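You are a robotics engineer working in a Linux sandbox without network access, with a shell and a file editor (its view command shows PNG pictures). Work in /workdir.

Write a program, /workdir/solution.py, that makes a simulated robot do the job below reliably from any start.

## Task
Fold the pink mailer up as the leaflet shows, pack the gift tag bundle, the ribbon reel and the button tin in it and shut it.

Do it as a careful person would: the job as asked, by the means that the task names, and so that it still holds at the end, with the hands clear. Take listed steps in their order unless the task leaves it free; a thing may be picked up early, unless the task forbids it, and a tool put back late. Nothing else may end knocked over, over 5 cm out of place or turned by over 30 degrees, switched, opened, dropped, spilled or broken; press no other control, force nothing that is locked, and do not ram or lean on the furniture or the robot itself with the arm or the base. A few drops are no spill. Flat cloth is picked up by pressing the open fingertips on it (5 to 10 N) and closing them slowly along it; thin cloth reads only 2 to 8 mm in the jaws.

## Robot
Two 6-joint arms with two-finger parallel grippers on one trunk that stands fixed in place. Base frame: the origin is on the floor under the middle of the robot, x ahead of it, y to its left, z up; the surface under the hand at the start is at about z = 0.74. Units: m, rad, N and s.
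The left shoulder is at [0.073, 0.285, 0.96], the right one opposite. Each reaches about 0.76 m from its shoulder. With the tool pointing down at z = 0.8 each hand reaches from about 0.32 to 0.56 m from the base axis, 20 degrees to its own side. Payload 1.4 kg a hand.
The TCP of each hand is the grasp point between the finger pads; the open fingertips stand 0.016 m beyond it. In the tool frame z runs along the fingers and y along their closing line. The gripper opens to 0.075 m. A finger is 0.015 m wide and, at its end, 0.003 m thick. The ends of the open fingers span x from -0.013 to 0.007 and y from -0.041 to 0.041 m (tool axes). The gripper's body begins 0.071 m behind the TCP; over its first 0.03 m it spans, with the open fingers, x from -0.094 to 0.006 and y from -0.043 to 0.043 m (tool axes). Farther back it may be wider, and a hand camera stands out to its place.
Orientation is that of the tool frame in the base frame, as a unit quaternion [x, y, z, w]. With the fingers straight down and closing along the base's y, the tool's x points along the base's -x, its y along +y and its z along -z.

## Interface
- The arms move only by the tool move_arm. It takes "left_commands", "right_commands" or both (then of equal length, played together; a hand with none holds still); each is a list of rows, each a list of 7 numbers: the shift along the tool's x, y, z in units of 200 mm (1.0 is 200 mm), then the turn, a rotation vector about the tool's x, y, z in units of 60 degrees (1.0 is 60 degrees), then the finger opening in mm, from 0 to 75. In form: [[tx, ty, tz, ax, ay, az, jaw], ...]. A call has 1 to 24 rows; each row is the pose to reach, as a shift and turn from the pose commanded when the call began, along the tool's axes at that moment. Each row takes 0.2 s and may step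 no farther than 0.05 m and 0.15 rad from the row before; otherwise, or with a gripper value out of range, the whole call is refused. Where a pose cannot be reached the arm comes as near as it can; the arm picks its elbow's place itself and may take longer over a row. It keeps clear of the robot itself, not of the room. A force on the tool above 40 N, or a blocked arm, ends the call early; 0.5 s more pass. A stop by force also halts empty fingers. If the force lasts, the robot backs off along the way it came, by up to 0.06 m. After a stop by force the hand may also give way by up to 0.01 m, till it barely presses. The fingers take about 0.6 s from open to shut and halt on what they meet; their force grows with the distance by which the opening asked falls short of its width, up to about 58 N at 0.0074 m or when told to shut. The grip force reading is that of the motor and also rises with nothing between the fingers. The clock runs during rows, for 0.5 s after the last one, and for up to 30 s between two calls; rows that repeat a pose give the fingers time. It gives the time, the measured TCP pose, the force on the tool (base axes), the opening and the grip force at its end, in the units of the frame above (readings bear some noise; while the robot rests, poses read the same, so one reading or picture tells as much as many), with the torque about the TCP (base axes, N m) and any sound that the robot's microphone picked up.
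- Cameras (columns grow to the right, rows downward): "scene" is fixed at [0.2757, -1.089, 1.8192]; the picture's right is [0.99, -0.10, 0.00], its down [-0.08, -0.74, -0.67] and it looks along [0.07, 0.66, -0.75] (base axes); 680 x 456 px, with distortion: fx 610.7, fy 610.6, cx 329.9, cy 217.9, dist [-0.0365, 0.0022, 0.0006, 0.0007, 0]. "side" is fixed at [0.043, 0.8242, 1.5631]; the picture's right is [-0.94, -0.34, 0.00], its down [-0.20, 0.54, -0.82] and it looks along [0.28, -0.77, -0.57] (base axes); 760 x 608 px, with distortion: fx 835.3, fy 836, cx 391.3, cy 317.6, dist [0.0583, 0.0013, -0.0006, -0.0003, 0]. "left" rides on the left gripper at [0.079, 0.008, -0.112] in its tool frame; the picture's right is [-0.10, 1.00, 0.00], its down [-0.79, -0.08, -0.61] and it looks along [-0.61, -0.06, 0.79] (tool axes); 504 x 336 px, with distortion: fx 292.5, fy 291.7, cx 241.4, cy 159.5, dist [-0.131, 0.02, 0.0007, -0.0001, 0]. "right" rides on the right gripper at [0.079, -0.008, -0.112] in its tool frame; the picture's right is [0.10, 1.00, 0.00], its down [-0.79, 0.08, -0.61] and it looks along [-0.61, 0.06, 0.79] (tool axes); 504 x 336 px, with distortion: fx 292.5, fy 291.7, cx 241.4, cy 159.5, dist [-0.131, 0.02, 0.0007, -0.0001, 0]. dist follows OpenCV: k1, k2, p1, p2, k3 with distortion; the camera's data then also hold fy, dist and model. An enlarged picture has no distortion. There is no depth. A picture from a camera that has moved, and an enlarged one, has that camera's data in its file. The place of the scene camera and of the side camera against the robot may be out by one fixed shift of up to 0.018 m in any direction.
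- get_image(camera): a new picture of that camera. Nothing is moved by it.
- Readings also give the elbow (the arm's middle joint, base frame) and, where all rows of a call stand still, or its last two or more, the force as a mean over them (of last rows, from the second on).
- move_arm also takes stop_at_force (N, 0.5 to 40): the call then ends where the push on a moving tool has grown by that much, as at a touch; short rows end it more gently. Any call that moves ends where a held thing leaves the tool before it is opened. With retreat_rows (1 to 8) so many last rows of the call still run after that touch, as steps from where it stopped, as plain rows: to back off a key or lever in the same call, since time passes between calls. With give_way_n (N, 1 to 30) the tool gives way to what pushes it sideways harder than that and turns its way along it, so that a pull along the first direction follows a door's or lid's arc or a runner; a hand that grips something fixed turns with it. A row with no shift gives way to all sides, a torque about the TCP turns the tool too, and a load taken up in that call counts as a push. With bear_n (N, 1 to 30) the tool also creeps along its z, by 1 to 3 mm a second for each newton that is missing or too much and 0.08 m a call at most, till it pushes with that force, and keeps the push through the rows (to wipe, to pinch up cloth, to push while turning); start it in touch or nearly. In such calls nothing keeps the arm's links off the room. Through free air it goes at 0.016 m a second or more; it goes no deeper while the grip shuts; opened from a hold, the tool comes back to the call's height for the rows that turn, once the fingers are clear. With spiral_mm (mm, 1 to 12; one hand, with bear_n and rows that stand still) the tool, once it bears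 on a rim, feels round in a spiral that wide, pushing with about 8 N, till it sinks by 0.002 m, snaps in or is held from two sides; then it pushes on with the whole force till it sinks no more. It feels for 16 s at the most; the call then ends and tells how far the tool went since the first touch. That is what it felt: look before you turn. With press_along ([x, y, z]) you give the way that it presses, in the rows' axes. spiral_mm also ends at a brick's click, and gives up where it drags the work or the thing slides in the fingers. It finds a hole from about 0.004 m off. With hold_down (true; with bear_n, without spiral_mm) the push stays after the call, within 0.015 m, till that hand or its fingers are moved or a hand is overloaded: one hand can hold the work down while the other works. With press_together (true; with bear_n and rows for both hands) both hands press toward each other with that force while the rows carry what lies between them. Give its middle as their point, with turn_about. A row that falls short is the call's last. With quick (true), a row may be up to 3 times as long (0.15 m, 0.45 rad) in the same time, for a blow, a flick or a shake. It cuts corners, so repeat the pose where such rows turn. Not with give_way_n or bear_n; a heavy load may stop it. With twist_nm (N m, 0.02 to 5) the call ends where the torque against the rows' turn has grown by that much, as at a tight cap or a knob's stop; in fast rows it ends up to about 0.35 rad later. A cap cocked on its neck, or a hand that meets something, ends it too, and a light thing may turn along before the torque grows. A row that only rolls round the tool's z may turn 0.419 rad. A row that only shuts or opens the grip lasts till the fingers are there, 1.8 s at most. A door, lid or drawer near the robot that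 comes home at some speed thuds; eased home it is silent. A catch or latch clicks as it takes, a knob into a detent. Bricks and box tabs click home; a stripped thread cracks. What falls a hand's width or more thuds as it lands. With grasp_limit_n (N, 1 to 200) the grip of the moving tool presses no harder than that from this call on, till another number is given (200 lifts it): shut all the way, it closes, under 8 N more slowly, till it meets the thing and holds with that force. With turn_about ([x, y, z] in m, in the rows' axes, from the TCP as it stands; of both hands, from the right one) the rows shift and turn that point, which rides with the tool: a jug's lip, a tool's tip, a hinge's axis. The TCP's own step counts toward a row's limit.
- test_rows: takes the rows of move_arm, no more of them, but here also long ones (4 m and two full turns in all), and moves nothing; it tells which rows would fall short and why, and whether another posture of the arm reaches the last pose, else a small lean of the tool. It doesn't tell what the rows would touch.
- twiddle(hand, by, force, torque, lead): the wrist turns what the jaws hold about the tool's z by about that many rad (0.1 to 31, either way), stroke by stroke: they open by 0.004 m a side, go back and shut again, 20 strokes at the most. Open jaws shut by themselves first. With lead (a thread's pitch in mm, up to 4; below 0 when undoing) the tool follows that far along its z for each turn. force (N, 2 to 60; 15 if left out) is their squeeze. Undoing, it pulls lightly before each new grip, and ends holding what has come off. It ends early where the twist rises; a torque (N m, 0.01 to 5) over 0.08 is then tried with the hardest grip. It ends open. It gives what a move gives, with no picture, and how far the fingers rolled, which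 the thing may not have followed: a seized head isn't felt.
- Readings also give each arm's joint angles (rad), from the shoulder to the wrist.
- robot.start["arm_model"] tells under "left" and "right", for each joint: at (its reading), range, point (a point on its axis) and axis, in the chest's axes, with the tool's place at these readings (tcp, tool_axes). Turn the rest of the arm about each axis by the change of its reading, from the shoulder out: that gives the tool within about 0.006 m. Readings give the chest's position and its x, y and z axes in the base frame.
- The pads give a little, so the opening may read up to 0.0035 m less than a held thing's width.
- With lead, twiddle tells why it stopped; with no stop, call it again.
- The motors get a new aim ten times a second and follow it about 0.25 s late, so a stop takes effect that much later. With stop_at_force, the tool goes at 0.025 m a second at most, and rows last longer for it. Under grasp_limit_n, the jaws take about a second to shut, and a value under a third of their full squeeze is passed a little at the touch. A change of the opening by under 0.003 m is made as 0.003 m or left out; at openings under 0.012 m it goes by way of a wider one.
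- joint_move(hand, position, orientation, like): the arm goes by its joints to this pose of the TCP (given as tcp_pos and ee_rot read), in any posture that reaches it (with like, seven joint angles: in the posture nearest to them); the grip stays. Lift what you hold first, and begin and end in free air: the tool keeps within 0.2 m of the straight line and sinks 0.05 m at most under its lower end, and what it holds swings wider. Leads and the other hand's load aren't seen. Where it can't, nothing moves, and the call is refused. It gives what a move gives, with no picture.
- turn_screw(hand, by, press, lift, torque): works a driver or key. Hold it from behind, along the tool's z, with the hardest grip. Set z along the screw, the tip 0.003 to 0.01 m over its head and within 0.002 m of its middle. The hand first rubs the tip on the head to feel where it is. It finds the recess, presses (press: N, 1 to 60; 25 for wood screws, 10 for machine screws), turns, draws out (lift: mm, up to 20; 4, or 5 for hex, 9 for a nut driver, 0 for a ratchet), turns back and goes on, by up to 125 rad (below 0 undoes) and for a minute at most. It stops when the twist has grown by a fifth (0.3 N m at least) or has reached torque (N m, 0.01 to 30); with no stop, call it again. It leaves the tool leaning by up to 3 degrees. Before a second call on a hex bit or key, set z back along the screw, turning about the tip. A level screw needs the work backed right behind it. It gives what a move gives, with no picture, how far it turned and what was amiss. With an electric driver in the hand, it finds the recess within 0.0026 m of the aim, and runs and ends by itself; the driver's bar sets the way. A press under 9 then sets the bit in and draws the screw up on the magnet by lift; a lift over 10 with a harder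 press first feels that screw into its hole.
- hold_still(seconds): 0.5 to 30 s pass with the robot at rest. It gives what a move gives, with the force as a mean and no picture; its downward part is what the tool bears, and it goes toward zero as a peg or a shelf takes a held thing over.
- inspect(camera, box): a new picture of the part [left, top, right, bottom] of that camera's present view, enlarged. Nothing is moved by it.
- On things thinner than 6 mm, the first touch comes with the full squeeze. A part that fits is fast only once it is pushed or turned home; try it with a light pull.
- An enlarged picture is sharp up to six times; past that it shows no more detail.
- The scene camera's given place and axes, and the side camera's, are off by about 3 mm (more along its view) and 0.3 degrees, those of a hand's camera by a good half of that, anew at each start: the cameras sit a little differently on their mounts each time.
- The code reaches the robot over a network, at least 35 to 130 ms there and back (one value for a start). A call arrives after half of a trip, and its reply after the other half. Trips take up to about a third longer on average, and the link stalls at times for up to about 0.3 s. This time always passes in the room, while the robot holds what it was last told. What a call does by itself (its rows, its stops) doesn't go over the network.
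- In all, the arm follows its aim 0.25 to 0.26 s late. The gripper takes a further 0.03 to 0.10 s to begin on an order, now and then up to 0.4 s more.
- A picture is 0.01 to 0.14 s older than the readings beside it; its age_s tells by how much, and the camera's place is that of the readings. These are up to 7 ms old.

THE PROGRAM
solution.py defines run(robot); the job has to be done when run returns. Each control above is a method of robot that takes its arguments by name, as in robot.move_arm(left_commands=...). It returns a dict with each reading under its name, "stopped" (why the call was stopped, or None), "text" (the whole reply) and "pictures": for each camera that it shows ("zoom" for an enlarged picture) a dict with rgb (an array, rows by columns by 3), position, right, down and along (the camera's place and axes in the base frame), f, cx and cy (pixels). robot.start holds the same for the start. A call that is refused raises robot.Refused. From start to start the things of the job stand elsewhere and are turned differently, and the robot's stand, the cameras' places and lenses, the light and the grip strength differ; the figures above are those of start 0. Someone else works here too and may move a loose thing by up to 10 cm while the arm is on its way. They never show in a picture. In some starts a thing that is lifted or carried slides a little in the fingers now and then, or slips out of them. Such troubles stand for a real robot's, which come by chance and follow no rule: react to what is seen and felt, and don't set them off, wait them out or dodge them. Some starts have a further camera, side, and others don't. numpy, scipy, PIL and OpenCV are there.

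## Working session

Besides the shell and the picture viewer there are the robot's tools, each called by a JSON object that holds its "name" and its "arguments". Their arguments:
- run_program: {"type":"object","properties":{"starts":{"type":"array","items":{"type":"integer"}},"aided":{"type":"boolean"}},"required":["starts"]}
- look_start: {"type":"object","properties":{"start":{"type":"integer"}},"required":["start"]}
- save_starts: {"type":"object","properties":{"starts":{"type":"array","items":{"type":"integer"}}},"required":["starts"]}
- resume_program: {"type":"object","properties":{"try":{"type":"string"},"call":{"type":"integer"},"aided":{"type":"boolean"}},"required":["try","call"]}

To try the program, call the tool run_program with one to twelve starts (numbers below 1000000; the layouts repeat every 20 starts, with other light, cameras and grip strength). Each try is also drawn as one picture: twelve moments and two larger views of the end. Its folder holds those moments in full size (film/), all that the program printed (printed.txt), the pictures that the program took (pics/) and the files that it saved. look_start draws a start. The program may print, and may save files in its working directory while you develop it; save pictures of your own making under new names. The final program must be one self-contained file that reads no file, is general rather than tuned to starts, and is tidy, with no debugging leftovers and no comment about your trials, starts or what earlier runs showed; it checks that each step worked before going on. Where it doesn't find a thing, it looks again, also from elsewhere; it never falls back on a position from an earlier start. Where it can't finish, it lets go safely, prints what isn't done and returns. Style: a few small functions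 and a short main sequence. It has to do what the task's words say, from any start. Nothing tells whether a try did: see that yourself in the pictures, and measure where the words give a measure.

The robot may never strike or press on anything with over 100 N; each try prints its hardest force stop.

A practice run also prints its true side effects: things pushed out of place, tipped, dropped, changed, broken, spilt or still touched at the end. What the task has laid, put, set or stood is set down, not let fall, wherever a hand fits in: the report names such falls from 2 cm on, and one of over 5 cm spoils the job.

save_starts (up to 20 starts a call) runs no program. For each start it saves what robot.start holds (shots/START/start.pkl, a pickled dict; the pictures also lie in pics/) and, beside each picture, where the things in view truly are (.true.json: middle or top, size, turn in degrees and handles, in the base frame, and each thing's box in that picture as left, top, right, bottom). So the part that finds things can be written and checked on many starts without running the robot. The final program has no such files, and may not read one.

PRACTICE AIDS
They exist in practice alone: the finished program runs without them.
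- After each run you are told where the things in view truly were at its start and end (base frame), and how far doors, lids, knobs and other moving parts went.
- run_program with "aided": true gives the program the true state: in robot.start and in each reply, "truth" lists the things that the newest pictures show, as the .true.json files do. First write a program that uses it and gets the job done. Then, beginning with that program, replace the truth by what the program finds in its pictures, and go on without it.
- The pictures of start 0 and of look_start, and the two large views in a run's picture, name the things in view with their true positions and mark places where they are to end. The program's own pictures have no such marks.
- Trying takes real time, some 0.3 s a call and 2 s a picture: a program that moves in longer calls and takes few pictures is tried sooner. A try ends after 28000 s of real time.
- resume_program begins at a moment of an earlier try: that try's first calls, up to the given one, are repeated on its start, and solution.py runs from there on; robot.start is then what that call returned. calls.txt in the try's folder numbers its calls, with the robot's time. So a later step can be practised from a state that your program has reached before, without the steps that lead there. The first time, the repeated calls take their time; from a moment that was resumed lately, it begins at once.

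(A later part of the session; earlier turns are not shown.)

```bash
cd /workdir/dev; cat job.py
```

```text
def turned(arm, yaw=0, ahead=0, inward=0):
    """Fingers down, the wide side turned by yaw from ahead to the other arm, then pointing ahead and to the other arm."""
    return rot(-Y, ahead) @ rot(X, -arm.sign * inward) @ rot(Z, -arm.sign * yaw) @ DOWN


def polar(r, deg):
    return r * np.array([np.cos(np.radians(deg)), np.sin(np.radians(deg))])


def lifted(T, z):
    return pose(z * Z) @ T


class Bench:
    """The mailer's place and folds, and the basic moves on it. Places are in mm in the mailer's frame, v toward the arm's own side."""

    def __init__(self, robot):
        self.rig = Rig(robot)
        self.eyes = Eyes(self.rig)
        self.left, self.right = self.rig.arms
        self.angles, self.seen = dict.fromkeys(PANELS, 0.0), dict.fromkeys(PANELS, 0.0)
        self.free = [name for name in PANELS if not name.startswith(('base', 'top'))]
        self.holder = None

    def at(self, arm, p, yaw=0, ahead=0, inward=0, finger=0):
        """The tool pose that has the fingertips' middle, or a point so many mm along the jaws from it, at p."""
        mirror = np.array([1, arm.sign, 1]) / 1000
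        return self.B @ pose(mirror * p, turned(arm, yaw, ahead, inward)) @ pose(-mirror * Y * finger)

    def spot(self, arm, panel, p, **angles):
        """Where a place on the flat blank comes to lie, and the way its panel faces."""
        mirror = np.array([1, arm.sign, 1]) / 1000
        T = frames({**self.angles, **angles})[panel]
        return app(T, mirror * p) / mirror, self.B[:3, :3] @ T[:3, 2]

    def grip(self, arm, panel, p, way, face, **angles):
        """The tool pose with the fingers along a panel's two faces, their tips at its flat place p and pointing this way."""
        z = np.r_[polar(1, way) * [1, arm.sign], 0]
        y = -face * arm.sign * Z
        return self.B @ frames({**self.angles, **angles})[panel] @ pose(np.array([p[0], p[1] * arm.sign, 1.5]) / 1000, np.c_[np.cross(y, z), y, z])

    def on_front(self, arm, **angles):
        return self.grip(arm, 'front', (-76, 42), -38, -1, **angles)

    def wrench(self, T, force, p):
        """The load at the fingertips of the pose T when the tool pushes with force (mailer's axes) through the point p."""
        F = self.B[:3, :3] @ force
        return np.r_[F, np.cross(app(self.B, np.divide(p, 1000)) - T[:3, 3], F)]

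    def other(self, arm):
        return self.left if arm is self.right else self.right

    def stand_by(self, *arms, off=205):
        """Takes free hands beside the mailer, where their cameras see it."""
        poses = {a: self.at(a, (-20, off, 125), 65, 5, 28) for a in arms}
        self.rig.move({a: pose(X * (np.clip(T[0, 3], 0.3, 0.47) - T[0, 3])) @ T for a, T in poses.items()}, jaw={a: 60 for a in arms}, free=True)

    def look(self, **loose):
        """Measures the mailer's place and folds; loose tells by how many degrees a hinge may have moved."""
        if self.holder:
            self.follow()
        self.B, self.angles = self.eyes.measure(self.B, self.angles, self.seen, {**dict.fromkeys(self.free, 2), **loose})
        self.seen = dict(self.angles)
        if self.holder:
            self.held = inv(self.B) @ self.holder.tip()

    def back_off(self, arm):
        """Takes all load off a hand, opens it a little and lifts it."""
        self.rig.move({arm: arm.tip()})
        self.rig.move({arm: arm.goal}, jaw={arm: max(arm.width + 8, 20)}, wait=2, grasp_limit_n=200)
        self.rig.move({arm: [lifted(arm.goal, z) for z in (0.02, 0.08) if arm.goal[2, 3] + z < 0.97] or arm.goal}, step=0.02)

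    def until(self, done, act, trouble, aim={}, tries=3):
        """Acts until the result is there. After a move that was cut short, the hands back off and it looks how far the folds got toward their aim."""
        for _ in range(tries):
            if done():
                return
            try:
                act()
            except Halted:
                self.holder = None
                for arm in self.rig.arms:
                    self.back_off(arm)
                self.stand_by(*self.rig.arms)
                self.angles.update(aim)
                self.look(**dict.fromkeys(aim, 20))
        if not done():
            raise Failed(trouble)

    def follow(self):
        """Notes how the mailer has moved with the hand that holds it."""
        T = self.holder.tip()
        R = rot(Z, heading(T @ inv(self.held)))
        self.B = pose(np.r_[(T[:3, 3] - R @ self.held[:3, 3])[:2], TABLE], R)

    def pinch(self, arm, grip, hinges):
        """Takes a panel by its faces. grip gives the pose that holds it, the pose to shut from, the way out and the opening."""
        for _ in range(3):
            T, around, out, width = grip()
            self.rig.move({arm: [pose(out * d) @ around for d in (0.085, 0.045)]}, jaw={arm: width}, free=True)
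            self.rig.move({arm: around}, step=0.012)
            self.rig.move({arm: T}, jaw={arm: 0}, step=0.003, wait=3, grasp_limit_n=200)
            if 1 < arm.width < 5:
                return
            self.release(arm, out)
            self.stand_by(arm)
            self.look(**hinges)
        raise Failed('the fingers do not get hold of the card')

    def release(self, arm, out):
        self.rig.move({arm: arm.goal}, jaw={arm: 22}, wait=1)
        self.rig.move({arm: [pose(out * d) @ arm.goal for d in (0.04, 0.08)]}, step=0.02)

    def slide(self, arm, B):
        """Slides the mailer over the table by a pinched wall."""
        self.rig.move({arm: [T @ inv(self.B) @ arm.goal for T in divide(self.B, [B], 0.02, 0.1)]})
        self.B = B

    def hold(self, arm, forward=0, turn=0):
        """Has this hand hold the mailer by its front wall, turned so before the robot, and the other stand by."""
        if self.holder is not arm:
            if heading(self.B) * arm.sign < -25:
                self.hold(self.other(arm))
            self.let_go()
            self.look(front=8, back=8)
            self.pinch(arm, lambda: (self.on_front(arm), self.on_front(arm), Z, 26), {'front': 15})
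            self.angles['front'] = 90
            self.rig.move({arm: self.on_front(arm)})
        elif abs(heading(self.B) - turn) < 8:
            return
        self.slide(arm, pose([self.station + forward, 0, TABLE], rot(Z, turn)))
        self.rig.move({arm: arm.goal}, push={arm: -3 * Z})
        self.holder, self.held = arm, inv(self.B) @ arm.goal
        self.stand_by(self.other(arm))
        self.look(back=8)

    def let_go(self):
        if self.holder:
            self.follow()
            arm, self.holder = self.holder, None
            self.release(arm, unit(Z - arm.goal[:3, 2]))
            self.stand_by(arm)

    def stroke(self, arm, path, forces=None, **options):
        """Pushes along a path with these forces while the other hand bears the opposite load."""
        forces = [np.zeros(3)] * len(path) if forces is None else list(forces)
        T = self.holder.goal
        back = [np.r_[-F - 3 * Z, -np.cross(P[:3, 3] - T[:3, 3], F) * Z] for P, F in zip(path, forces)]
        self.rig.move({arm: list(path), self.holder: [T] * len(path)}, push={arm: forces, self.holder: back}, **options)


class Walls(Bench):
    """From the flat blank to upright front and back walls."""

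    def drag(self, target):
        """Slides the flat blank over the table under two fingertips."""
        def spots(T, z):
            return {a: easy(a, app(T, [0.02, 0.125 * a.sign, z]), -65 * a.sign, 4) for a in rig.arms}
        rig = self.rig
        press = {a: -4 * Z for a in rig.arms}
        rig.move(spots(self.B, 0.05), jaw={a: 0 for a in rig.arms}, free=True)
        self.look()
        rig.move(spots(self.B, 0.03))
        rig.move(spots(self.B, 0.003), step=0.01)
        rig.move(spots(self.B, 0.003), push=press)
        steps = [spots(T, 0.003) for T in divide(self.B, [target], 0.015, 0.1)]
        way = {a: unit((steps[-1][a] - a.goal)[:3, 3] + 1e-6) for a in rig.arms}
        rig.move({a: [s[a] for s in steps] for a in rig.arms}, push={a: press[a] + 1.5 * way[a] for a in rig.arms})
        p = [a.tip()[:3, 3] for a in rig.arms]
        rig.move({a: [lifted(a.tip(), z) for z in (0.005, 0.07)] for a in rig.arms}, jaw={a: 40 for a in rig.arms})
        v = unit((p[0] - p[1]) * [1, 1, 0])
        self.B = pose(np.r_[(p[0] + p[1])[:2] / 2, TABLE], np.c_[np.cross(v, Z), v, Z]) @ pose([-0.02, 0, 0])
        self.stand_by(*rig.arms)
        self.look()

    def lay(self, turn):
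        """Has the flat blank lie before the robot, turned so, and short of the leaflet."""
        def placed():
            off = (self.B - target)[:2, 3]
            return abs(off[1]) < 0.025 and -slack < off[0] < 0.01 and abs(heading(self.B) - turn) < 7
        reach = max((np.array(panel[3]) @ rot(Z, turn)[0, :2]).max() for panel in PANELS.values()) / 1000
        target = pose([min(self.foot - reach - 0.016, self.station + 0.005), 0, TABLE], rot(Z, turn))
        slack = np.interp(self.foot, (0.6, 0.66), (0.008, 0.02))
        try:
            self.until(placed, lambda: self.drag(target), 'the blank does not slide into place', tries=4)
        except Failed:
            if gap(self.B, target)[0] > 0.04:
                raise

    def flip_front(self):
        """Starts the first fold: one fingertip presses on the base, the other takes the front wall's edge and swings it up."""
        def place(z, tilt, width=72):
            return self.at(arm, (-39, v, z), 90, -tilt, 0, width / 2)

        def press(T):
            return self.wrench(T, -17 * Z, (-39, -v, 0))
        rig, arm, v = self.rig, self.right, -55 if self.foot < 0.63 else 45
        self.lay(np.interp(self.foot, (0.56, 0.6), (-28, -4)))
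        self.stand_by(self.left, off=330 if v < 0 else 205)
        rig.move({arm: [place(80, -4), place(30, -4)]}, jaw={arm: 72}, free=True)
        self.look()
        rig.move({arm: [place(30, -4), place(16, -4)]})
        rig.settle([arm])
        rig.move({arm: place(2, -4)}, step=0.006)
        rig.move({arm: arm.goal}, push={arm: press(arm.goal)})
        rig.jaws(arm, 0, grasp_limit_n=9)
        path = [place(2, tilt, 62) for tilt in (-2, *range(0, 31, 3))]
        rig.move({arm: path}, push={arm: [press(T) for T in path]}, wait=2, grasp_limit_n=13)
        rig.jaws(arm, arm.width + 8, 1)
        rig.move({arm: [arm.goal, arm.goal @ pose([0, 0, -0.03]), place(80, 15, 66)]}, step=0.02, grasp_limit_n=200)
        self.stand_by(arm)
        self.angles['front'] = max(self.angles['front'], 10)
        self.look(front=10)

    def raise_base(self, top=75):
        """Starts the back crease: with the back wall pinned, the base is swung up by the front wall's raised edge."""
        def place(u, z):
            return self.at(arm, (u, 25, z), 90, np.interp(self.B[0, 3] + u / 1000, (0.165, 0.21, 0.27), (-17, -6, 10)), 30)

        def pin(z):
            return self.at(other, (90, 40, z), 90, np.interp(self.B[0, 3] + z / 2000, (0.42, 0.52), (0, 20)), 30)

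        def behind(back, front=27):
            edge = np.array([51.3, 1.5]) + polar(102.6, 180 - back) + polar(53.4, 180 - back - front) + polar(4.5, 270 - back - front)
            return place(*(edge - polar(12, 180 - max(back + front, 73))))
        rig, (other, arm) = self.rig, self.rig.arms
        self.lay(np.interp(self.foot, (0.6, 0.65), (20, -2)))
        rig.move({other: [pin(100), pin(35)]}, jaw={other: 0}, free=True)
        rig.move({other: pin(5)}, step=0.006)
        rig.move({other: pin(5)}, push={other: -15 * Z})
        rig.move({arm: [place(-120, 80), place(-116, 25)]}, jaw={arm: 0}, free=True)
        rig.move({arm: place(-113, 5)}, step=0.008)
        angles = np.linspace(0, top, 11)
        arc = [behind(a) for a in angles]
        rig.move({arm: arc}, push={arm: [self.B[:3, 0] * f for f in np.interp(angles, (0, 15, 75), (1, 2, 3))]}, step=0.01, wait=8)
        rig.move({arm: [pose(self.B[:3, 0] * -0.012) @ T for T in arc[:3:-1]] + [self.at(arm, (-75, 70, 150), 90, 5, 35)]}, step=0.02)
        rig.move({other: [pin(z) for z in (5, 20, 120)]}, step=0.02)
        self.angles.update(back=38, base=38)
        self.stand_by(other, arm)
        self.look(base=20, back=20, front=8)

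    def bend(self, arm, pose_at, start, top, brace):
        """Turns a pinched wall from start to top and back to its new rest; the base bears on the table at brace."""
        def load(a, rest):
            moment = 0.0075 * max(0, min(a - rest, 0.32 * a + 10))
            return self.wrench(pose_at(a), -moment / 0.103 * Z, brace) + self.wrench(pose_at(a), -1.5 * Z, np.multiply(brace, [-1, 1, 1]))
        up, down = np.linspace(start, top, 12)[1:], np.linspace(top, 90, 6)[1:]
        loads = [load(a, 20) for a in up]
        self.rig.move({arm: [pose_at(a) for a in up]}, push={arm: loads}, wait=10)
        with suppress(Halted):
            self.rig.move({arm: arm.goal}, push={arm: loads[-1] - np.r_[3 * Z, 0, 0, 0]})
        self.rig.robot.hold_still(seconds=15)
        self.rig.move({arm: [pose_at(a) for a in down]}, push={arm: [load(a, 90) for a in down]})

    def fold_front(self):
        """Takes the front wall while the base stands up, lays the base down and folds the wall well past upright."""
        def grip():
            rest = self.angles['front']
            front = max(rest, 78 - self.angles['base'])
            T, mid = self.on_front(arm, front=front), self.on_front(arm, front=(front + 3 * rest) / 4)
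            return T, pose(mid[:3, 3], T[:3, :3]), unit(Z - 0.45 * self.B[:3, 0]), 26 + (front - rest) / 2
        arm = self.right
        self.pinch(arm, grip, {'base': 15, 'back': 15, 'front': 15})
        base, start = self.angles['base'], self.B
        front, path = max(self.angles['front'], 78 - base), []
        for s in np.linspace(0, 1, 8)[1:]:
            self.B = blend(start, pose([min(self.station - 0.03, self.foot - 0.195), 0.01, TABLE], rot(Z, -22)), s ** 2)
            path.append(self.on_front(arm, front=front + s * (90 - front), base=(1 - s) * base))
        self.rig.move({arm: path}, step=0.02)
        self.angles.update({'base': 0, 'front': 90, 'back': 32, 'front earL': -26, 'front earR': -26})
        self.bend(arm, lambda a: self.on_front(arm, front=a), 90, 156, (51, -40, 0))
        self.slide(arm, pose([min(self.station - 0.015, self.foot - 0.18), -0.02, TABLE], rot(Z, 17)))
        self.holder, self.held = arm, inv(self.B) @ arm.goal
        self.stand_by(self.left)
        self.look(back=10, front=4, **{'front earL': 5, 'front earR': 5})

    def fold_back(self):
        """Folds the back wall well past upright by its left ear."""
        def pose_at(back, ear=None):
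            ear = np.interp(back, (35, 90, 130, 158), (22, 3, -12, -36)) if ear is None else ear
            return self.grip(arm, 'back earL', (80, 112), -126, 1, **{'back': back, 'back earL': ear})

        def grip():
            T, mid = pose_at(self.angles['back']), pose_at(self.angles['back'], 5)
            return T, pose(mid[:3, 3], T[:3, :3]), unit(-mid[:3, 2] + 0.15 * Z), 28
        arm = self.left
        self.pinch(arm, grip, {'back': 15, 'back earL': 15})
        self.let_go()
        self.bend(arm, pose_at, self.angles['back'], 158, (-51, 90, 0))
        self.release(arm, -arm.goal[:3, 2])
        self.angles.update({'front': 90, 'back': 87, 'back earL': -10, 'back earR': -20})
        self.stand_by(arm)
        self.look(back=10, front=8, **{'back earL': 10, 'back earR': 10})

    def fold_walls(self):
        def past(hinge, angle):
            return lambda: self.angles[hinge] > angle
        self.until(past('front', 9), self.flip_front, 'the front wall does not come off the table', {'front': 20}, 6)
        self.until(past('back', 15), self.raise_base, 'the back crease does not give', {'back': 38, 'base': 38})
        self.until(past('front', 65), self.fold_front, 'the front wall does not stay up', {'front': 88, 'back': 30, 'base': 0})
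        self.until(past('back', 65), self.fold_back, 'the back wall does not stay up', {'back': 87, 'back earL': -10})


class Tray(Walls):
    """The ears and the double side walls."""

    # The inner fingertip's v and z, the tool's lean inward and ahead, the opening, and the push inward and down.
    LIFT = np.array([(186, 30, 45, 14, 0, 0.5, -1), (170, 56, 43, 16, 10, 0.8, -0.8)])
    OVER = np.array([(136, 83, 40, 20, 35, 1, -0.3), (110, 90, 37, 24, 48, 1.3, 0), (88, 90, 35, 28, 55, 2, 0.3), (73, 85, 34, 30, 55, 2.3, 1.8),
                     (61, 72, 33, 30, 55, 1, 2), (58, 49, 28, 30, 52, 0, 2.5), (55, 30, 12, 30, 46, 0, 2.5)])
    TUCK = np.array([(55, 13, -3, 30, 41, 0, 2), (64, 10, -3, 30, 32, 0, 0), (75, 10, 1, 30, 20, 0, -0.5), (84.7, 11, 4, 30, 10, 0, -0.5)])

    def fold_ear(self, arm, wall, top=162):
        def behind(angle, out=0, up=0):
            p, way = self.spot(arm, ear, (62 if wall == 'back' else -62, 123 + out, -4), **{ear: angle})
            return self.at(arm, p + up * Z, -62, np.interp(angle, (0, 90, 155), (np.interp(self.foot, (0.56, 0.62), (-2, -14)), 18, 35) if wall == 'back' else (30, 12, -10)), 31), way
        rig, ear = self.rig, wall + ' ear' + arm.tag
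        rest = self.angles[ear]
        self.follow()
        rig.move({arm: self.at(arm, (-25, 190, 95), -62, 12, 31)}, jaw={arm: 0}, free=True)
        rig.move({arm: [behind(rest - 18, *more)[0] for more in ((45, 45), (20, 15), (0, 0))]}, step=0.02)
        angles = (*np.arange(rest, top, 9), top)
        path, ways = zip(*[behind(a) for a in angles])
        self.stroke(arm, path, [w * np.interp(a - rest, (0, 20, 150), (0, 0.3, 0.7)) for a, w in zip(angles, ways)], step=0.006)
        self.follow()
        arm.goal = behind(top)[0]
        rig.settle([arm], 0.002)
        rig.robot.hold_still(seconds=3)
        self.stroke(arm, [behind(a)[0] for a in (135, 115, 95, 78)] + [behind(60, 25, 25)[0]], step=0.012)
        self.angles[ear] = 88

    def fold_ears(self):
        def fold():
            self.hold(other)
            for wall in ('front', 'back'):
                if self.angles[wall + ' ear' + arm.tag] < 65:
                    self.fold_ear(arm, wall)
            self.rig.move({arm: self.at(arm, (-20, 195, 110), -40, 10, 31)}, free=True)
            self.stand_by(arm)
            self.look(back=12, **dict.fromkeys(ears, 25))
        for arm, other in (self.rig.arms, self.rig.arms[::-1]):
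            ears = ['front ear' + arm.tag, 'back ear' + arm.tag]
            self.until(lambda: min(self.angles[e] for e in ears) >= 65, fold, 'an ear does not stay in', dict.fromkeys(ears, 88))

    def right_back(self, arm):
        """Pushes the back wall upright by the lid's wing."""
        def behind(back, out=0):
            return self.at(arm, self.spot(arm, 'lid', (135, 100 + out, -5), back=back)[0], 0, np.interp(back, (50, 100), (0, 8)), 58)
        rest = self.angles['back']
        self.rig.move({arm: [behind(95, 85), behind(rest - 10, 55), behind(rest - 10)]}, jaw={arm: 0}, step=0.02)
        self.rig.move({arm: [behind(a) for a in np.linspace(rest, 97, 4)]}, step=0.01, wait=5)
        self.rig.move({arm: [behind(72), behind(72, 60), behind(100, 85)]}, step=0.02)
        self.angles['back'] = 86
        self.stand_by(arm)
        self.look(back=10)

    def roll(self, arm, keys):
        path = [self.at(arm, (-6, v, z), 0, ahead, inward, -width / 2) for v, z, inward, ahead, width, _, _ in keys]
        self.stroke(arm, path, [self.B[:3, :3] @ [0, -arm.sign * k[5], -k[6]] for k in keys], step=0.007, jaw={arm: [k[4] for k in keys]})

    def lock_tab(self, arm):
        """Squeezes a rolled wall's two halves together and rubs the inner one down into its slot."""
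        rig = self.rig
        self.roll(arm, self.TUCK)
        rig.move({arm: arm.goal}, jaw={arm: 0}, wait=2)
        if arm.width < 12:
            rig.move({arm: self.at(arm, (-6, 89.7, 9), 0, 30)}, wait=4, grasp_limit_n=6)
            rig.move({arm: arm.goal}, push={arm: -11 * Z}, wait=5)
            rig.move({arm: arm.goal})
        rig.move({arm: arm.goal}, jaw={arm: 24}, wait=1, grasp_limit_n=200)

    def get_under(self, arm):
        """Slips a fingertip under a flat side wall while the other hand tips the mailer up."""
        def tip(v, z, u=-28):
            return self.at(arm, (u, v, z), 0, 12, 45)
        rig, other, level = self.rig, self.holder, self.holder.goal
        tipped = [self.B @ frames({'base': a})['base'] @ inv(self.B) @ level for a in (7, 14, 21)]
        rig.move({other: tipped, arm: [tip(240, 70), tip(232, 25)]}, jaw={arm: 0}, step=0.02)
        rig.move({arm: [tip(222, 8), tip(190, 8)]}, step=0.008)
        rig.move({other: tipped[1::-1] + [level], arm: tip(187, 14, -15)}, push={other: -3 * Z}, step=0.008)

    def fold_side(self, arm):
        """Rolls a side wall up and over the ears and presses its tab home."""
        rig, clicks, hinges = self.rig, self.rig.clicks, [name + arm.tag for name in ('outer', 'top', 'inner')]
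        if self.angles['back'] < 83:
            self.right_back(arm)
        if self.angles[hinges[0]] < 25:
            self.get_under(arm)
            self.roll(arm, [*self.LIFT, *self.OVER])
        else:
            rig.move({arm: self.at(arm, (-6, 185, 105), 0, 20, 40)}, jaw={arm: 35}, free=True)
            self.roll(arm, [(150, 55, 40, 20, 35, 0, 0), (115, 70, 37, 24, 48, 1, 0), (85, 74, 35, 28, 55, 1.5, 0.5), *self.OVER[-3:]])
        for _ in range(3):
            if rig.clicks == clicks:
                self.lock_tab(arm)
        rig.move({arm: [lifted(arm.goal, z) for z in (0.05, 0.085)]}, step=0.02)
        self.angles.update(dict.fromkeys(hinges, 90 if rig.clicks > clicks else 55), back=90)
        self.angles.update({name + arm.tag: 90 for name in ('front ear', 'back ear')})
        if rig.clicks > clicks:
            self.seat_tab(arm)
        self.stand_by(arm)
        self.look(back=4, **dict(zip(hinges, (15, 10, 10))))

    def seat_tab(self, arm):
        def over(z):
            return self.at(arm, (0, 85.5, z), 80, 14, 22)
        rig = self.rig
        self.follow()
        rig.move({arm: [over(95), over(72)]}, jaw={arm: 0}, free=True)
        rig.settle([arm])
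        rig.move({arm: over(59)}, step=0.005)
        rig.move({arm: over(57)}, push={arm: -12 * Z}, wait=3)
        rig.move({arm: [over(z) for z in (57, 70, 110)]}, step=0.02)

    def fold_sides(self):
        def fold():
            self.hold(other)
            self.fold_side(arm)
        for arm, other in (self.rig.arms[::-1], self.rig.arms):
            clicks, parts = self.rig.clicks, [name + arm.tag for name in ('outer', 'top', 'inner', 'front ear', 'back ear')]
            self.until(lambda: self.rig.clicks > clicks and self.angles[parts[0]] > 75, fold,
                       'the %s side wall does not lock' % arm.side, dict.fromkeys(parts[:3], 75))
            self.angles.update(dict.fromkeys(parts, 90))
            self.free = [name for name in self.free if name not in parts]


class Lid(Tray):
    """The wings, the tuck flap and the lid."""

    # The lid's angle, the rear fingertip's distance from the hinge, the tool's lean ahead, the opening, and the push forward and down.
    SWING = np.array([(0, 76, 0, 30, 1.5, 7), (15, 76, 15, 30, 0.5, 7), (40, 76, 40, 30, 0, 5.5), (50, 71, 40, 30, 0, 5), (60, 66, 38, 31, 0, 4.5), (72, 66, 28, 33, 0, 4.5)])

    def start_wing(self, arm, top=104):
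        def pose_at(angle):
            return self.grip(arm, wing, (160, 106), -130, 1, **{wing: angle})

        def grip():
            T = pose_at(self.angles[wing])
            return T, T, -T[:3, 2], 26
        wing = 'wing' + arm.tag
        self.pinch(arm, grip, {wing: 20, 'lid': 6})
        self.rig.move({arm: [pose_at(a) for a in np.linspace(self.angles[wing], top, 9)[1:]]}, wait=4)
        self.rig.move({arm: [pose_at(a) for a in (80, 0.55 * top)]})
        self.release(arm, -arm.goal[:3, 2])
        self.angles[wing] = 0.55 * top

    def fold_wing(self, arm, top=162):
        def behind(angle, out=0):
            p, way = self.spot(arm, wing, (153, 114 + out, -3.5), **{wing: angle, 'lid': self.angles['lid'] + np.interp(angle, (100, 150), (0, -5))})
            return self.at(arm, p, 70, np.interp(angle, (0, 90, 160), (-6, 20, 35)), 50), way
        rig, wing = self.rig, 'wing' + arm.tag
        if self.angles[wing] < 40:
            self.start_wing(arm)
        rest = self.angles[wing]
        self.follow()
        rig.move({arm: [behind(a, out)[0] for a, out in ((rest - 15, 55), (rest - 25, 25), (rest - 22, 0))]}, jaw={arm: 0}, step=0.02)
        angles = (*np.arange(rest, top, 9), top)
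        path, ways = zip(*[behind(a) for a in angles])
        self.stroke(arm, path, [w * np.interp(a, (rest, 100), (0.5, 3)) for a, w in zip(angles, ways)], step=0.006)
        rig.robot.hold_still(seconds=2)
        self.stroke(arm, [behind(a)[0] for a in (135, 115, 95, 78)] + [behind(50, 35)[0]], step=0.012)
        self.angles[wing] = 90
        self.stand_by(arm)
        self.look(lid=4, **{wing: 15})

    def fold_wings(self):
        def fold():
            self.hold(other, 0.02)
            self.fold_wing(arm)
        for arm, other in (self.rig.arms, self.rig.arms[::-1]):
            self.until(lambda: self.angles['wing' + arm.tag] > 83, fold, 'a wing does not stay in', {'wing' + arm.tag: 90})

    def start_flap(self, arm):
        def pose_at(lid, flap):
            return self.grip(arm, 'flap', (226, 40), -142, 1, lid=lid, flap=flap)

        def grip():
            T = pose_at(self.angles['lid'], self.angles['flap'])
            return T, T, unit(Z - T[:3, 2]), 26
        self.rig.move({arm: self.at(arm, (10, 160, 200), 70, 10, 45)}, free=True)
        self.pinch(arm, grip, {'lid': 8, 'flap': 20})
        self.stroke(arm, [pose_at(-18 * s, 96 * s) for s in np.linspace(0, 1, 9)[1:]], [self.B[:3, 0] * f for f in np.linspace(1, 3, 8)], wait=10)
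        self.stroke(arm, [pose_at(-9, 75), pose_at(0, 55)])
        self.release(arm, -arm.goal[:3, 2])
        self.angles.update(lid=0, flap=50)

    def astride(self, arm, lid, flap, lean=0, r=36, lift=1, behind=0):
        """The pose and opening with one finger behind the lid and the other's tip on the flap's outside."""
        F = frames({**self.angles, 'lid': lid, 'flap': flap})
        R = F['lid'][:3, :3] @ rot(Y, lean)
        tip = app(F['flap'], np.array([204 + r, 25 * arm.sign, -lift]) / 1000)
        width = (app(inv(F['lid']), tip)[2] + behind / 1000) / R[:, 2].dot(F['lid'][:3, 2])
        return self.B @ pose(tip - R[:, 2] * width / 2, R @ rot(Y, 90) @ turned(arm, 90, 0, 30)), 1000 * width

    def fold_flap(self, arm):
        """Rolls the tuck flap in and keeps it so between the fingers."""
        self.start_flap(arm)
        self.follow()
        rest, lid = self.angles['flap'] + 4, self.angles['lid'] - 2
        T, width = self.astride(arm, lid, rest, 0, 39, 12, 6)
        self.rig.move({arm: [lifted(T, 0.04), T]}, jaw={arm: width + 4}, step=0.02)
        angles = np.linspace(rest, 132, 9)
        path, widths = zip(*[self.astride(arm, lid + np.interp(a, (rest, rest + 10, 90), (0, 5, 6)), a, 0, np.interp(a, (90, 120), (39, 36)),
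                                          np.interp(a, (60, 110), (4, 1)), np.interp(a, (90, 120), (6, 1))) for a in angles])
        self.stroke(arm, path, [-Z * np.interp(a, (rest, 95, 132), (1, 4, 3)) for a in angles], step=0.006, jaw={arm: widths})
        self.angles.update(lid=6, flap=134)

    def on_lid(self, arm, lid, r, ahead, width):
        """The pose with one fingertip on the lid, r mm from its hinge, and the other finger in front."""
        tip = self.spot(arm, 'lid', (104.7 + r, 25, -1), lid=lid)[0]
        return self.at(arm, tip - rot(-Y, ahead) @ X * width / 2, 90, ahead, 30)

    def swing(self, arm, top):
        """Swings the lid on between the fingers; bearing down keeps the mailer from sliding."""
        keys = [[np.interp(a, self.SWING[:, 0], k) for k in self.SWING.T] for a in np.linspace(self.angles['lid'], top, 6)[1:]]
        self.rig.move({arm: [self.on_lid(arm, *k[:4]) for k in keys]}, jaw={arm: [k[3] for k in keys]},
                      push={arm: [self.B[:3, :3] @ [-k[4], 0, -k[5]] for k in keys]}, step=0.006)
        self.angles['lid'] = top
        self.look(lid=10, flap=10)

    def lower_lid(self, arm):
        """Swings the lid down between the fingers, lets the flap in behind the front wall and presses it home."""
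        rig = self.rig
        rig.move({arm: arm.goal}, push={arm: -6 * Z})
        for top in (25, 45, 60, 72):
            self.swing(arm, top)
        if self.angles['lid'] < 64:
            self.swing(arm, 72)
        keys = np.array([(75, 66, 14, 46), (83, 66, 10, 58), (92, 66, 10, 58)])
        rig.move({arm: [self.on_lid(arm, *k) for k in keys]}, jaw={arm: keys[:, 3]}, push={arm: -4.5 * Z}, step=0.005)
        rig.move({arm: arm.goal}, push={arm: -12 * Z}, wait=4)
        rig.move({arm: [lifted(arm.goal, z) for z in (0, 0.015, 0.09)]}, step=0.015)
        self.angles.update(lid=90, flap=90, wingL=90, wingR=90)

    def shut(self):
        self.fold_flap(self.right)
        self.let_go()
        self.lower_lid(self.right)
        self.stand_by(self.right)
        self.look(lid=25)
        if self.angles['lid'] < 84:
            raise Failed('the lid does not stay shut')
```

```bash
cd /workdir/dev; cat main.py items.py cal.py
```

```text
class Job(Lid):
    """Making room, packing, and the order of the steps."""

    def step_aside(self, jaw=70):
        self.rig.move({a: pose([0.29, 0.3 * a.sign, 0.95], DOWN) for a in self.rig.arms}, jaw={a: jaw for a in self.rig.arms}, free=True, wait=1)

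    def find(self):
        """Finds the things that are still to be packed; they are looked for from several places."""
        self.step_aside()
        missing = list(self.loose)
        for least, y in ((0.8, 0.45), (0.8, 0.18), (0.78, 0.3), (0.75, 0.55), (0.72, 0.3), (0.69, 0.3)):
            cams = self.eyes.around()
            self.loose.update({name: find_thing(cams, name, (self.foot / 2 + 0.08, 0, TABLE), (self.foot / 2 - 0.08, 0.7), least) for name in missing})
            missing = [name for name in missing if self.loose[name] is None]
            if not missing:
                return
            self.rig.move({a: easy(a, np.array([0.33, y * a.sign, 0.97])) for a in self.rig.arms}, free=True)
        raise Failed('the %s is not in sight' % missing[0])

    def sight(self, arm, name, T, G, jaw):
        """Brings the hand to short of the pose G; gives the place of the thing at T as that hand sees it, or None if it has gone."""
        short = lifted(G @ pose([0, 0, -0.04]), 0.025)
        self.rig.move({arm: [lifted(short, 0.06), short]}, jaw={arm: jaw}, free=True)
        seen = find_thing([self.eyes.hand(arm)], name, T[:3, 3], (0.03, 0.03))
        return seen if seen is not None and gap(seen, T)[0] < 0.03 else None

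    def shove(self, arm, name, T, target):
        """Slides a thing over the table under the shut fingertips."""
        def over(p, z):
            return easy(arm, np.r_[p[:2], TABLE + TALL + z], -85 * arm.sign)
        rig = self.rig
        T = self.sight(arm, name, T, over(T[:3, 3], 0.01), 60)
        if T is not None:
            way = unit(np.r_[target - T[:2, 3], 0])
            p = T[:3, 3] - 0.004 * way
            rig.move({arm: over(p, 0.02)}, jaw={arm: 0}, wait=2)
            rig.settle([arm], 0.003, 2)
            rig.move({arm: over(p, 0)}, step=0.008)
            rig.move({arm: over(p, 0)}, push={arm: -6 * Z})
            rig.move({arm: [over(s, 0) for s in np.linspace(p[:2], target, 6)[1:]]}, push={arm: 2 * way - 6 * Z}, step=0.02)
            rig.move({arm: [lifted(arm.tip(), z) for z in (0, 0.015, 0.1)]}, step=0.02)

    def put_aside(self, name, y=0.33):
        """Slides a thing to a free spot within easy reach, so far to its own side."""
        T = self.loose[name]
        arm = self.left if T[1, 3] > 0 else self.right
        others = [P[:2, 3] for n, P in self.loose.items() if n != name]

        def room(spot):
            way = np.linspace(T[:2, 3], spot, 8)[2:]
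            return min([0.085] + [np.linalg.norm(way - p, axis=1).min() for p in others]) - 0.05 * np.linalg.norm(spot - T[:2, 3])
        near, far = (0.37, 0.48) if name == TAGS else (0.3, 0.52)
        self.shove(arm, name, T, max((np.array([x, y * arm.sign]) for x in np.linspace(max(self.foot - 0.355, near), far, 9)), key=room))

    def make_room(self):
        """Slides the things that lie where the folding goes on to the sides."""
        def clear():
            self.find()
            inside[:] = [name for name, T in self.loose.items()
                         if abs(T[1, 3]) < np.interp(T[0, 3] - self.station, (-0.16, -0.12, 0.16, 0.2), (0.26, 0.3, 0.3, 0.25))]
            return not inside
        inside = []
        self.until(clear, lambda: self.put_aside(max(inside, key=lambda name: abs(self.loose[name][1, 3]))), 'there is no room to fold', tries=7)

    def lay_out(self):
        """Finds the blank, learns how arms and cameras truly stand, and lays the blank before the robot."""
        self.step_aside()
        self.B = self.eyes.survey(find_mailer(self.eyes.around(), {}), [((-40, 110, 130), -20, 10, 0), ((0, 110, 80), -70, 20, 0), ((-30, 110, 90), 0, 0, 40)])
        self.step_aside(0)
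        self.eyes.align(self.B)
        self.foot = find_leaflet(self.eyes.around())
        self.station = np.interp(self.foot, (0.55, 0.62, 0.72, 0.8), (0.4, 0.42, 0.42, 0.46))
        self.loose = dict.fromkeys(THINGS)
        self.make_room()
        self.lay(-3)
        self.B = self.eyes.survey(self.B, [((-30, 110, 80), 0, 0, 40), ((-40, 120, 70), 35, 0, 0), ((40, 110, 50), 0, 35, 0),
                                           ((-60, 100, 70), -90, 5, 15), ((-20, 150, 100), 0, 10, 0), ((0, 100, 40), -40, 40, 0)])
        self.stand_by(*self.rig.arms)
        self.eyes.align(self.B)

    def grasp(self, arm, name, T, lean):
        """The best tool pose to take a thing by, or None if there is none."""
        options = []
        for yaw in np.array([0, 180]) + heading(T) if name == TAGS else np.arange(-45, 136, 15) * -arm.sign:
            G = pose(T[:3, 3], rot(Z, yaw)) @ pose([0, 0, 0.004], rot(-Y, lean) @ DOWN)
            q, (off, askew) = arm.solve(lifted(G, 0.05), arm.rest)
            ease = np.r_[q - arm.range[:, 0], arm.range[:, 1] - q, q[2] - 0.45, 0.5].min()
            fingers = app(G, [[0, y, 0] for y in (-0.04, 0.04)])
            room = min([np.linalg.norm(fingers - P[:3, 3], axis=1).min() for n, P in self.loose.items() if n != name] + [0.05])
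            body = app(G, [[0.09, 0, -0.14], [-0.098, 0, -0.073], [-0.044, 0, -0.19], [0, 0.05, -0.03], [0, -0.05, -0.03]])
            clear = (np.abs(app(inv(self.B), body)[:, :2]) > [0.09, 0.15]).any(1).all() and body[:, 0].min() > 0.19
            if off < 0.001 and askew < 0.03 and ease > 0.17 and room > 0.036 and clear:
                options.append((ease + 20 * room - 0.001 * abs(heading(G @ pose(R=DOWN))), G))
        return max(options, key=lambda o: o[0])[1] if options else None

    def pick(self, arm, name, lean):
        """Takes a thing off the table, or slides it to where that can be done. True if the hand holds it."""
        rig, T, width = self.rig, self.loose[name], THINGS[name][0]
        G = self.grasp(arm, name, T, lean)
        if G is None:
            return self.put_aside(name, 0.26 if abs(T[1, 3]) > 0.3 else 0.33)
        T = self.sight(arm, name, T, G, min(width + 24, 72))
        G = None if T is None else self.grasp(arm, name, T, lean)
        if G is not None:
            rig.move({arm: lifted(G, 0.03)})
            rig.settle([arm], 0.002, 2)
            rig.move({arm: G}, step=0.008)
            rig.jaws(arm, width + 8)
            rig.jaws(arm, 0, 4, grasp_limit_n=18)
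            if abs(arm.width - width + 1.5) < 4:
                return True
            rig.jaws(arm, 72, grasp_limit_n=200)
        rig.move({arm: [lifted(arm.goal, z) for z in (0.02, 0.08)]})

    def put_in(self, arm, name, v, yaw, lean):
        """Carries a thing round the open lid and sets it down in the tray, v mm to the left of its middle."""
        def place(u, v, z):
            return self.at(arm, (u, v, z), yaw, lean * (yaw == 0), lean * (yaw != 0))
        rig, width, v = self.rig, THINGS[name][0], v * arm.sign
        way = [place(-30, 215, 80), place(-22, 120, 82), place(-10, 1.13 * v, 80)]
        held = rig.move({arm: [lifted(arm.goal, 0.015), lifted(arm.goal, 0.04), *way]}, step=0.025, carry=True)
        if held and arm.width > width - 8:
            rig.settle([arm], 0.002, 2)
            rig.move({arm: [place(-7, 1.13 * v, 45), place(-4, 1.13 * v, 15), place(-3, v, 6)]}, step=0.006, carry=True)
        rig.jaws(arm, width + 6, grasp_limit_n=200)
        if app(inv(self.B), arm.goal[:3, 3])[2] < 0.06:
            rig.move({arm: [lifted(arm.goal, 0.018), place(-7, v, 45), place(-12, v, 80), *way[1::-1]]}, step=0.015)

    def in_tray(self):
        """Looks into the tray from above. True if more lies in it than before."""
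        arm, before = self.left if heading(self.B) > 0 else self.right, self.filled
        over = [self.at(arm, (-26, v, 115), 90, 12, 6) for v in (190, 60)]
        self.rig.move({arm: over}, jaw={arm: 75}, free=True)
        self.filled = covered(self.eyes.hand(arm), self.B)
        self.rig.move({arm: over[0]}, free=True)
        return self.filled > before + 700

    def stow(self, name, v):
        """Packs a thing. The mailer is turned so that the wrist stays clear of the open lid."""
        yaw, lean = (0, 33) if name == TAGS else (90, 23)
        self.find()
        arm = self.left if self.loose[name][1, 3] > 0 else self.right
        sign = -arm.sign if name == TAGS else arm.sign
        if heading(self.B) * sign < 28:
            self.hold(self.left if sign > 0 else self.right, turn=40 * sign)
            self.let_go()
            self.look()
        if self.pick(arm, name, lean):
            self.put_in(arm, name, v, yaw, lean)
            self.stand_by(*self.rig.arms, off=240)
            self.look()
            if self.in_tray():
                del self.loose[name]

    def pack(self):
        self.hold(self.right, turn=-40)
        self.let_go()
        self.look()
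        self.filled = 0
        for name, v in zip(THINGS, (0, 46, -45)):
            self.until(lambda: name not in self.loose, lambda: self.stow(name, v), 'the %s does not get into the mailer' % name, tries=7)
        self.stand_by(*self.rig.arms)

    def steps(self):
        return [('lay the blank out', self.lay_out), ('fold the front and back walls', self.fold_walls), ('fold the ears', self.fold_ears),
                ('fold the side walls', self.fold_sides), ('pack the things', self.pack), ('fold the wings', self.fold_wings), ('shut the lid', self.shut)]

    def withdraw(self):
        """Opens both hands and lifts them clear."""
        for arm in self.rig.arms:
            try:
                self.back_off(arm)
            except (Failed, self.rig.robot.Refused):
                pass


def run(robot):
    job = Job(robot)
    steps = job.steps()
    try:
        while steps:
            steps[0][1]()
            del steps[0]
    except (Failed, robot.Refused) as trouble:
        job.withdraw()
        print('Stopped: %s. Not done: %s.' % (trouble, ', '.join(name for name, _ in steps)))


def disc(r):
    return [r * np.array([np.cos(a), np.sin(a)]) for a in np.arange(32) * np.pi / 16]


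# Per thing: its width in the jaws, the colour of its sides, and the shapes (mm) and colours on its top.
TALL = 0.016
GREY = (140, 142, 145)
TAGS = 'gift tag bundle'
THINGS = {
    TAGS: (37, (60, 75, 55), [(mirrored([(-33, 11), (-24, 18.5), (33, 18.5)]), (135, 172, 135)),
                              (mirrored([(-8, 18.5), (21, 18.5)]), (205, 168, 115))]),
    'ribbon reel': (50, (85, 45, 50), [(disc(25), (228, 222, 210)), (disc(21), (228, 207, 207))]),
    'button tin': (48, (40, 70, 110), [(disc(24), (75, 118, 175)), (disc(17), (205, 200, 185))])}


def contrasts(rgb):
    r, g, b = np.moveaxis(np.log(rgb.astype(np.float32) + 25), -1, 0)
    return np.dstack([(r + g + b) / 3, 2 * (r - g), r + g - 2 * b])


def likeness(name, turn, slant, cell):
    """How a thing looks, laid out on the plane of its top, from a camera that sees its foot shifted by slant; and where to compare."""
    _, side, shapes = THINGS[name]
    n = int(0.045 / cell)
    image, mask = np.full((6 * n + 3, 6 * n + 3, 3), GREY, np.uint8), np.zeros((6 * n + 3, 6 * n + 3), np.float32)
    for outline, colour, shift in [(shapes[0][0], side, s * slant) for s in np.linspace(0, 1, 6)] + [(*s, 0) for s in shapes]:
        p = np.int32(((np.array(outline) / 1000 @ rot(Z, turn)[:2, :2].T + shift) * 3 / cell + 3 * n + 1)[:, ::-1] * 16)
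        cv2.fillPoly(image, [p], colour, shift=4)
        cv2.fillPoly(mask, [p], 1, shift=4)
        cv2.polylines(mask, [p], True, 1, int(0.05 / cell), shift=4)
    image, mask = (cv2.resize(i, None, fx=1 / 3, fy=1 / 3, interpolation=cv2.INTER_AREA) for i in (image, mask))
    return contrasts(cv2.GaussianBlur(image, (0, 0), 0.6)), mask / mask.sum()


def agreement(view, look, weight):
    """The weighted correlation of a look with each part of a view."""
    def sums(image, kernel):
        return cv2.matchTemplate(np.ascontiguousarray(image), kernel, cv2.TM_CCORR)
    look = look - np.tensordot(weight, look, 2)
    spread = sums((view ** 2).sum(2), weight) - sum(sums(view[..., k], weight) ** 2 for k in range(3))
    return sums(view, look * weight[..., None]) / np.sqrt((spread + 0.002) * ((look ** 2).sum(2) * weight).sum())


def match_thing(cam, name, centre, span, cell, turns):
    xs, ys = (c + np.arange(-s - 0.045, s + 0.045, cell) for c, s in zip(centre, span))
    view = table_map(cam, cam['rgb'], xs, ys, centre[2] + TALL)
    view = np.where(np.isnan(view[..., :1]), np.array(GREY) * 0.7, view)
    view = contrasts(cv2.morphologyEx(view, cv2.MORPH_CLOSE, np.ones((3, 3))) if cell < 0.002 else view)
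    ray = centre - cam['position']
    best = (-1,)
    for turn in turns if name == TAGS else [0]:
        look, weight = likeness(name, turn, TALL * ray[:2] / ray[2], cell)
        _, value, _, (j, i) = cv2.minMaxLoc(agreement(view, look, weight))
        best = max(best, (value, xs[i + len(look) // 2], ys[j + len(look) // 2], turn))
    return best


def find_thing(cams, name, centre, span, least=0.56):
    """A thing's place as the best of the pictures shows it, or None."""
    found = []
    for cam in cams:
        _, x, y, turn = match_thing(cam, name, np.array(centre), span, 0.003, range(0, 360, 15))
        found.append(match_thing(cam, name, np.array([x, y, centre[2]]), (0.008, 0.008), 0.001, range(turn - 12, turn + 13, 3)))
    value, x, y, turn = max(found)
    return pose([x, y, centre[2]], rot(Z, turn)) if value > least else None


def covered(cam, B):
    """How many square mm of the tray's floor are covered by things, which are all less red than the card."""
    P = np.stack(np.meshgrid(np.arange(-44, 47, 2), np.arange(-78, 79, 2), 18), -1)[:, :, 0] / 1000
    r, g, _ = sample(cam['rgb'].astype(np.float32), project(cam, app(B, P))).T
    tint = 1 - g / (r + 1)
    return 4 * (tint < 0.65 * np.nanpercentile(tint, 75)).sum()


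def find_leaflet(cams):
    """The x of the leaflet's foot: the nearest long, straight rise from the table's grey to white."""
    xs, ys = np.arange(0.45, 0.95, 0.002), np.arange(-0.45, 0.35, 0.005)
    found = []
    for cam in cams:
        white = table_map(cam, cam['rgb'].min(2), xs, ys, TABLE)
        rise = white[8:] / (white[:-8] + 1)
        long = np.flatnonzero(((rise > 1.15) & (white[:-8] > 70)).mean(1) > 0.25)
        found += [xs[long[0] + 7]] if len(long) else []
    if not found:
        raise Failed('the leaflet is not in sight')
    return np.median([x for x in found if x < min(found) + 0.02])


def easy(arm, p, yaw=0, lean=0):
    """The fingertip at p, leaning away from the shoulder by lean degrees, or more where the reach asks for it."""
    out = np.r_[(p - arm.points[0])[:2], 0]
    lean = np.clip((np.linalg.norm(out) + 0.5 * (p[2] - TABLE) - 0.44) / 0.0042, lean, 55)
    return pose(p, rot(np.cross(out, Z), lean) @ rot(Z, yaw) @ DOWN)


class Eyes:
    """The cameras, and what their pictures of the flat blank tell about the arms' true joint angles."""

    FAR = (0.025, 0.016, 0.01, 0.006, 0.004, 0.002, 0.002)

    def __init__(self, rig):
        self.rig = rig
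        self.fixed = {k: prepared(c, np.eye(4), None) for k, c in rig.robot.start['pictures'].items() if k not in SIDES}
        self.shift = {k: np.eye(4) for k in self.fixed}
        self.doubt = (0.012, 0.006)
        self.views, self.places = [], []

    def hand(self, arm, doubt=(0.002, 0.008)):
        cam = self.rig.robot.get_image(camera=arm.side)['pictures'][arm.side]
        return prepared(cam, arm.true(arm.q) @ arm.mount @ inv(arm.read), doubt)

    def zooms(self, B, angles):
        """Enlarged pictures of the mailer from the fixed cameras."""
        P = np.concatenate([app(B @ T, RIMS[name][0]) for name, T in frames(angles).items()])
        cams = {}
        for name, cam in self.fixed.items():
            u = project(carried(cam, self.shift[name]), P)
            box = np.array([u.min(0) - 20, u.max(0) + 20]).clip(0, cam['red'].shape[::-1])
            if np.ptp(box, axis=0).min() > 50:
                cam = self.rig.robot.inspect(camera=name, box=[int(x) for x in box.ravel()])['pictures']['zoom']
                cams[name] = prepared(cam, self.shift[name], self.doubt)
        return cams

    def around(self):
        whole = [prepared(self.rig.robot.get_image(camera=k)['pictures'][k], T, self.doubt) for k, T in self.shift.items()]
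        return whole + [self.hand(a) for a in self.rig.arms]

    def close(self, B, angles):
        return [*self.zooms(B, angles).values()] + [self.hand(a) for a in self.rig.arms]

    def measure(self, B, angles, before, loose):
        """The mailer's place and folds. The search starts from what is expected, then from folds partway
        back to those before, then from wherever the mailer has got to."""
        def attempt(B, s):
            guess = {h: a + s * (before[h] - a) * (loose.get(h, 0) > 5) for h, a in angles.items()}
            if all(gap(B, P)[0] > 0.003 or max(abs(guess[h] - g[h]) for h in g) > 5 for P, g in tried):
                tried.append((B, guess))
                place, now, _, _, share = fit_mailer(cams, B, guess, loose, reaches=self.FAR[1:])
                counts = np.array([tally(share, h) for h in ('base', *loose) if loose.get(h, 9) > 5])
                fits.append((np.dot(counts[0], [1.4, -0.4]), min((counts[:, 0] + 5) / (counts[:, 1] + 5)), place, now))
        cams, tried, fits = self.close(B, angles), [], []
        for moved in (False, True):
            for s in (0, 0.25, 0.5, 0.75, 1, -0.25):
                attempt(B, s)
                _, share, place, now = max(fits, key=lambda f: f[0])
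                if share > 0.7:
                    break
            if share > 0.45 or moved:
                return place, now
            B = find_mailer(self.around(), now, B)
            cams, tried, fits = self.close(B, now), [], []
            attempt(place, 0)

    def against_blank(self, cam, B, keep_turn=False):
        """The correction of a camera that makes its picture show the flat blank at B, and how sure it is; or None."""
        found = find_mailer([cam], {}, B)
        for guess in (B, pose(found[:3, 3], B[:3, :3]) if keep_turn else found):
            _, _, (shift,), info, share = fit_mailer([cam], guess, {}, {}, (1e-6, 1e-6), self.FAR)
            good, every = tally(share)
            if good > 50 and good > 0.55 * every:
                turn = np.kron(np.eye(2), guess[:3, :3])
                return B @ inv(guess) @ shift, turn.T @ np.linalg.inv(info)[3:, 3:] @ turn
        return None

    def sight(self, arm):
        """Notes where the hand's camera truly is against the flat blank."""
        cam, B = self.hand(arm, (0.015, 0.06)), self.places[-1]
        seen = self.against_blank(cam, B)
        if seen:
            shift, doubt = inv(B) @ seen[0], seen[1] + np.diag(np.repeat([0.0007, 0.003], 3) ** 2)
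            self.views.append((arm, arm.q, len(self.places) - 1, shift @ arm.true(arm.q) @ arm.mount,
                               app(shift, cam['position']), np.linalg.inv(np.linalg.cholesky(doubt))))

    def calibrate(self):
        """Finds the joints' offsets, the cameras' seats and the blank's places that best explain all sights; gives each sight's misfit."""
        arms, start = self.rig.arms, list(self.places)
        sigma = np.r_[np.tile(np.r_[0.01, 0.012, 0.012, 0.05, 0.04, 0.03, 0.012, 0.012, 0.008, [0.0016] * 3, [0.003] * 3], 2),
                      np.tile([0.03, 0.03, 0.1], len(start))]

        def misfit(x):
            x = x * sigma
            for arm, part in zip(arms, x[:30].reshape(2, 15)):
                arm.offset, arm.seat, arm.mount = part[:6], part[6:9], nudge(part[9:], np.array([0.079, 0, -0.112]))
            self.places = [nudge(np.r_[d[:2], 0, 0, 0, d[2]], B[:3, 3]) @ B for d, B in zip(x[30:].reshape(-1, 3), start)]
            out = [x / sigma]
            for arm, q, k, T, pivot, weight in self.views:
                D = inv(self.places[k]) @ arm.true(q) @ arm.mount @ inv(T)
                out.append(weight @ np.r_[app(D, pivot) - pivot, logm(D)])
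            return np.concatenate(out)
        rest = misfit(least_squares(misfit, np.zeros(len(sigma)), loss='soft_l1', f_scale=2).x)
        for arm in arms:
            arm.goal = arm.tip()
        return np.sqrt((rest[len(sigma):].reshape(-1, 6) ** 2).mean(1))

    def survey(self, B, views):
        """Looks at the flat blank from several sides with both hands, sets all cameras right by it and gives its place."""
        self.places.append(B)
        for p, yaw, lean, inward in views:
            centre = np.r_[max(B[0, 3], 0.36), B[1:3, 3]]
            poses = {a: easy(a, centre + np.multiply(p, [1, a.sign, 1]) / 1000, yaw * a.sign, lean) for a in self.rig.arms}
            self.rig.move({a: about(T[:3, 3], rot(X, -inward * a.sign)) @ T for a, T in poses.items()}, free=True)
            old = len(self.views)
            for a in self.rig.arms:
                self.sight(a)
            if self.calibrate()[old:].max(initial=0) > 5:
                self.places.append(self.places[-1])
                self.views[old:] = [(*v[:2], len(self.places) - 1, *v[3:]) for v in self.views[old:]]
                if self.calibrate()[old:].max() > 5:
                    del self.views[old:], self.places[-1]
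                    self.calibrate()
            B = self.places[-1]
        return B

    def align(self, B):
        """Sets the fixed cameras right by the flat blank at B."""
        self.doubt = (0.012, 0.006)
        for name, cam in self.zooms(B, {}).items():
            seen = self.against_blank(cam, B, keep_turn=True)
            if seen:
                self.shift[name] = seen[0] @ self.shift[name]
        self.doubt = (0.001, 0.001)
```

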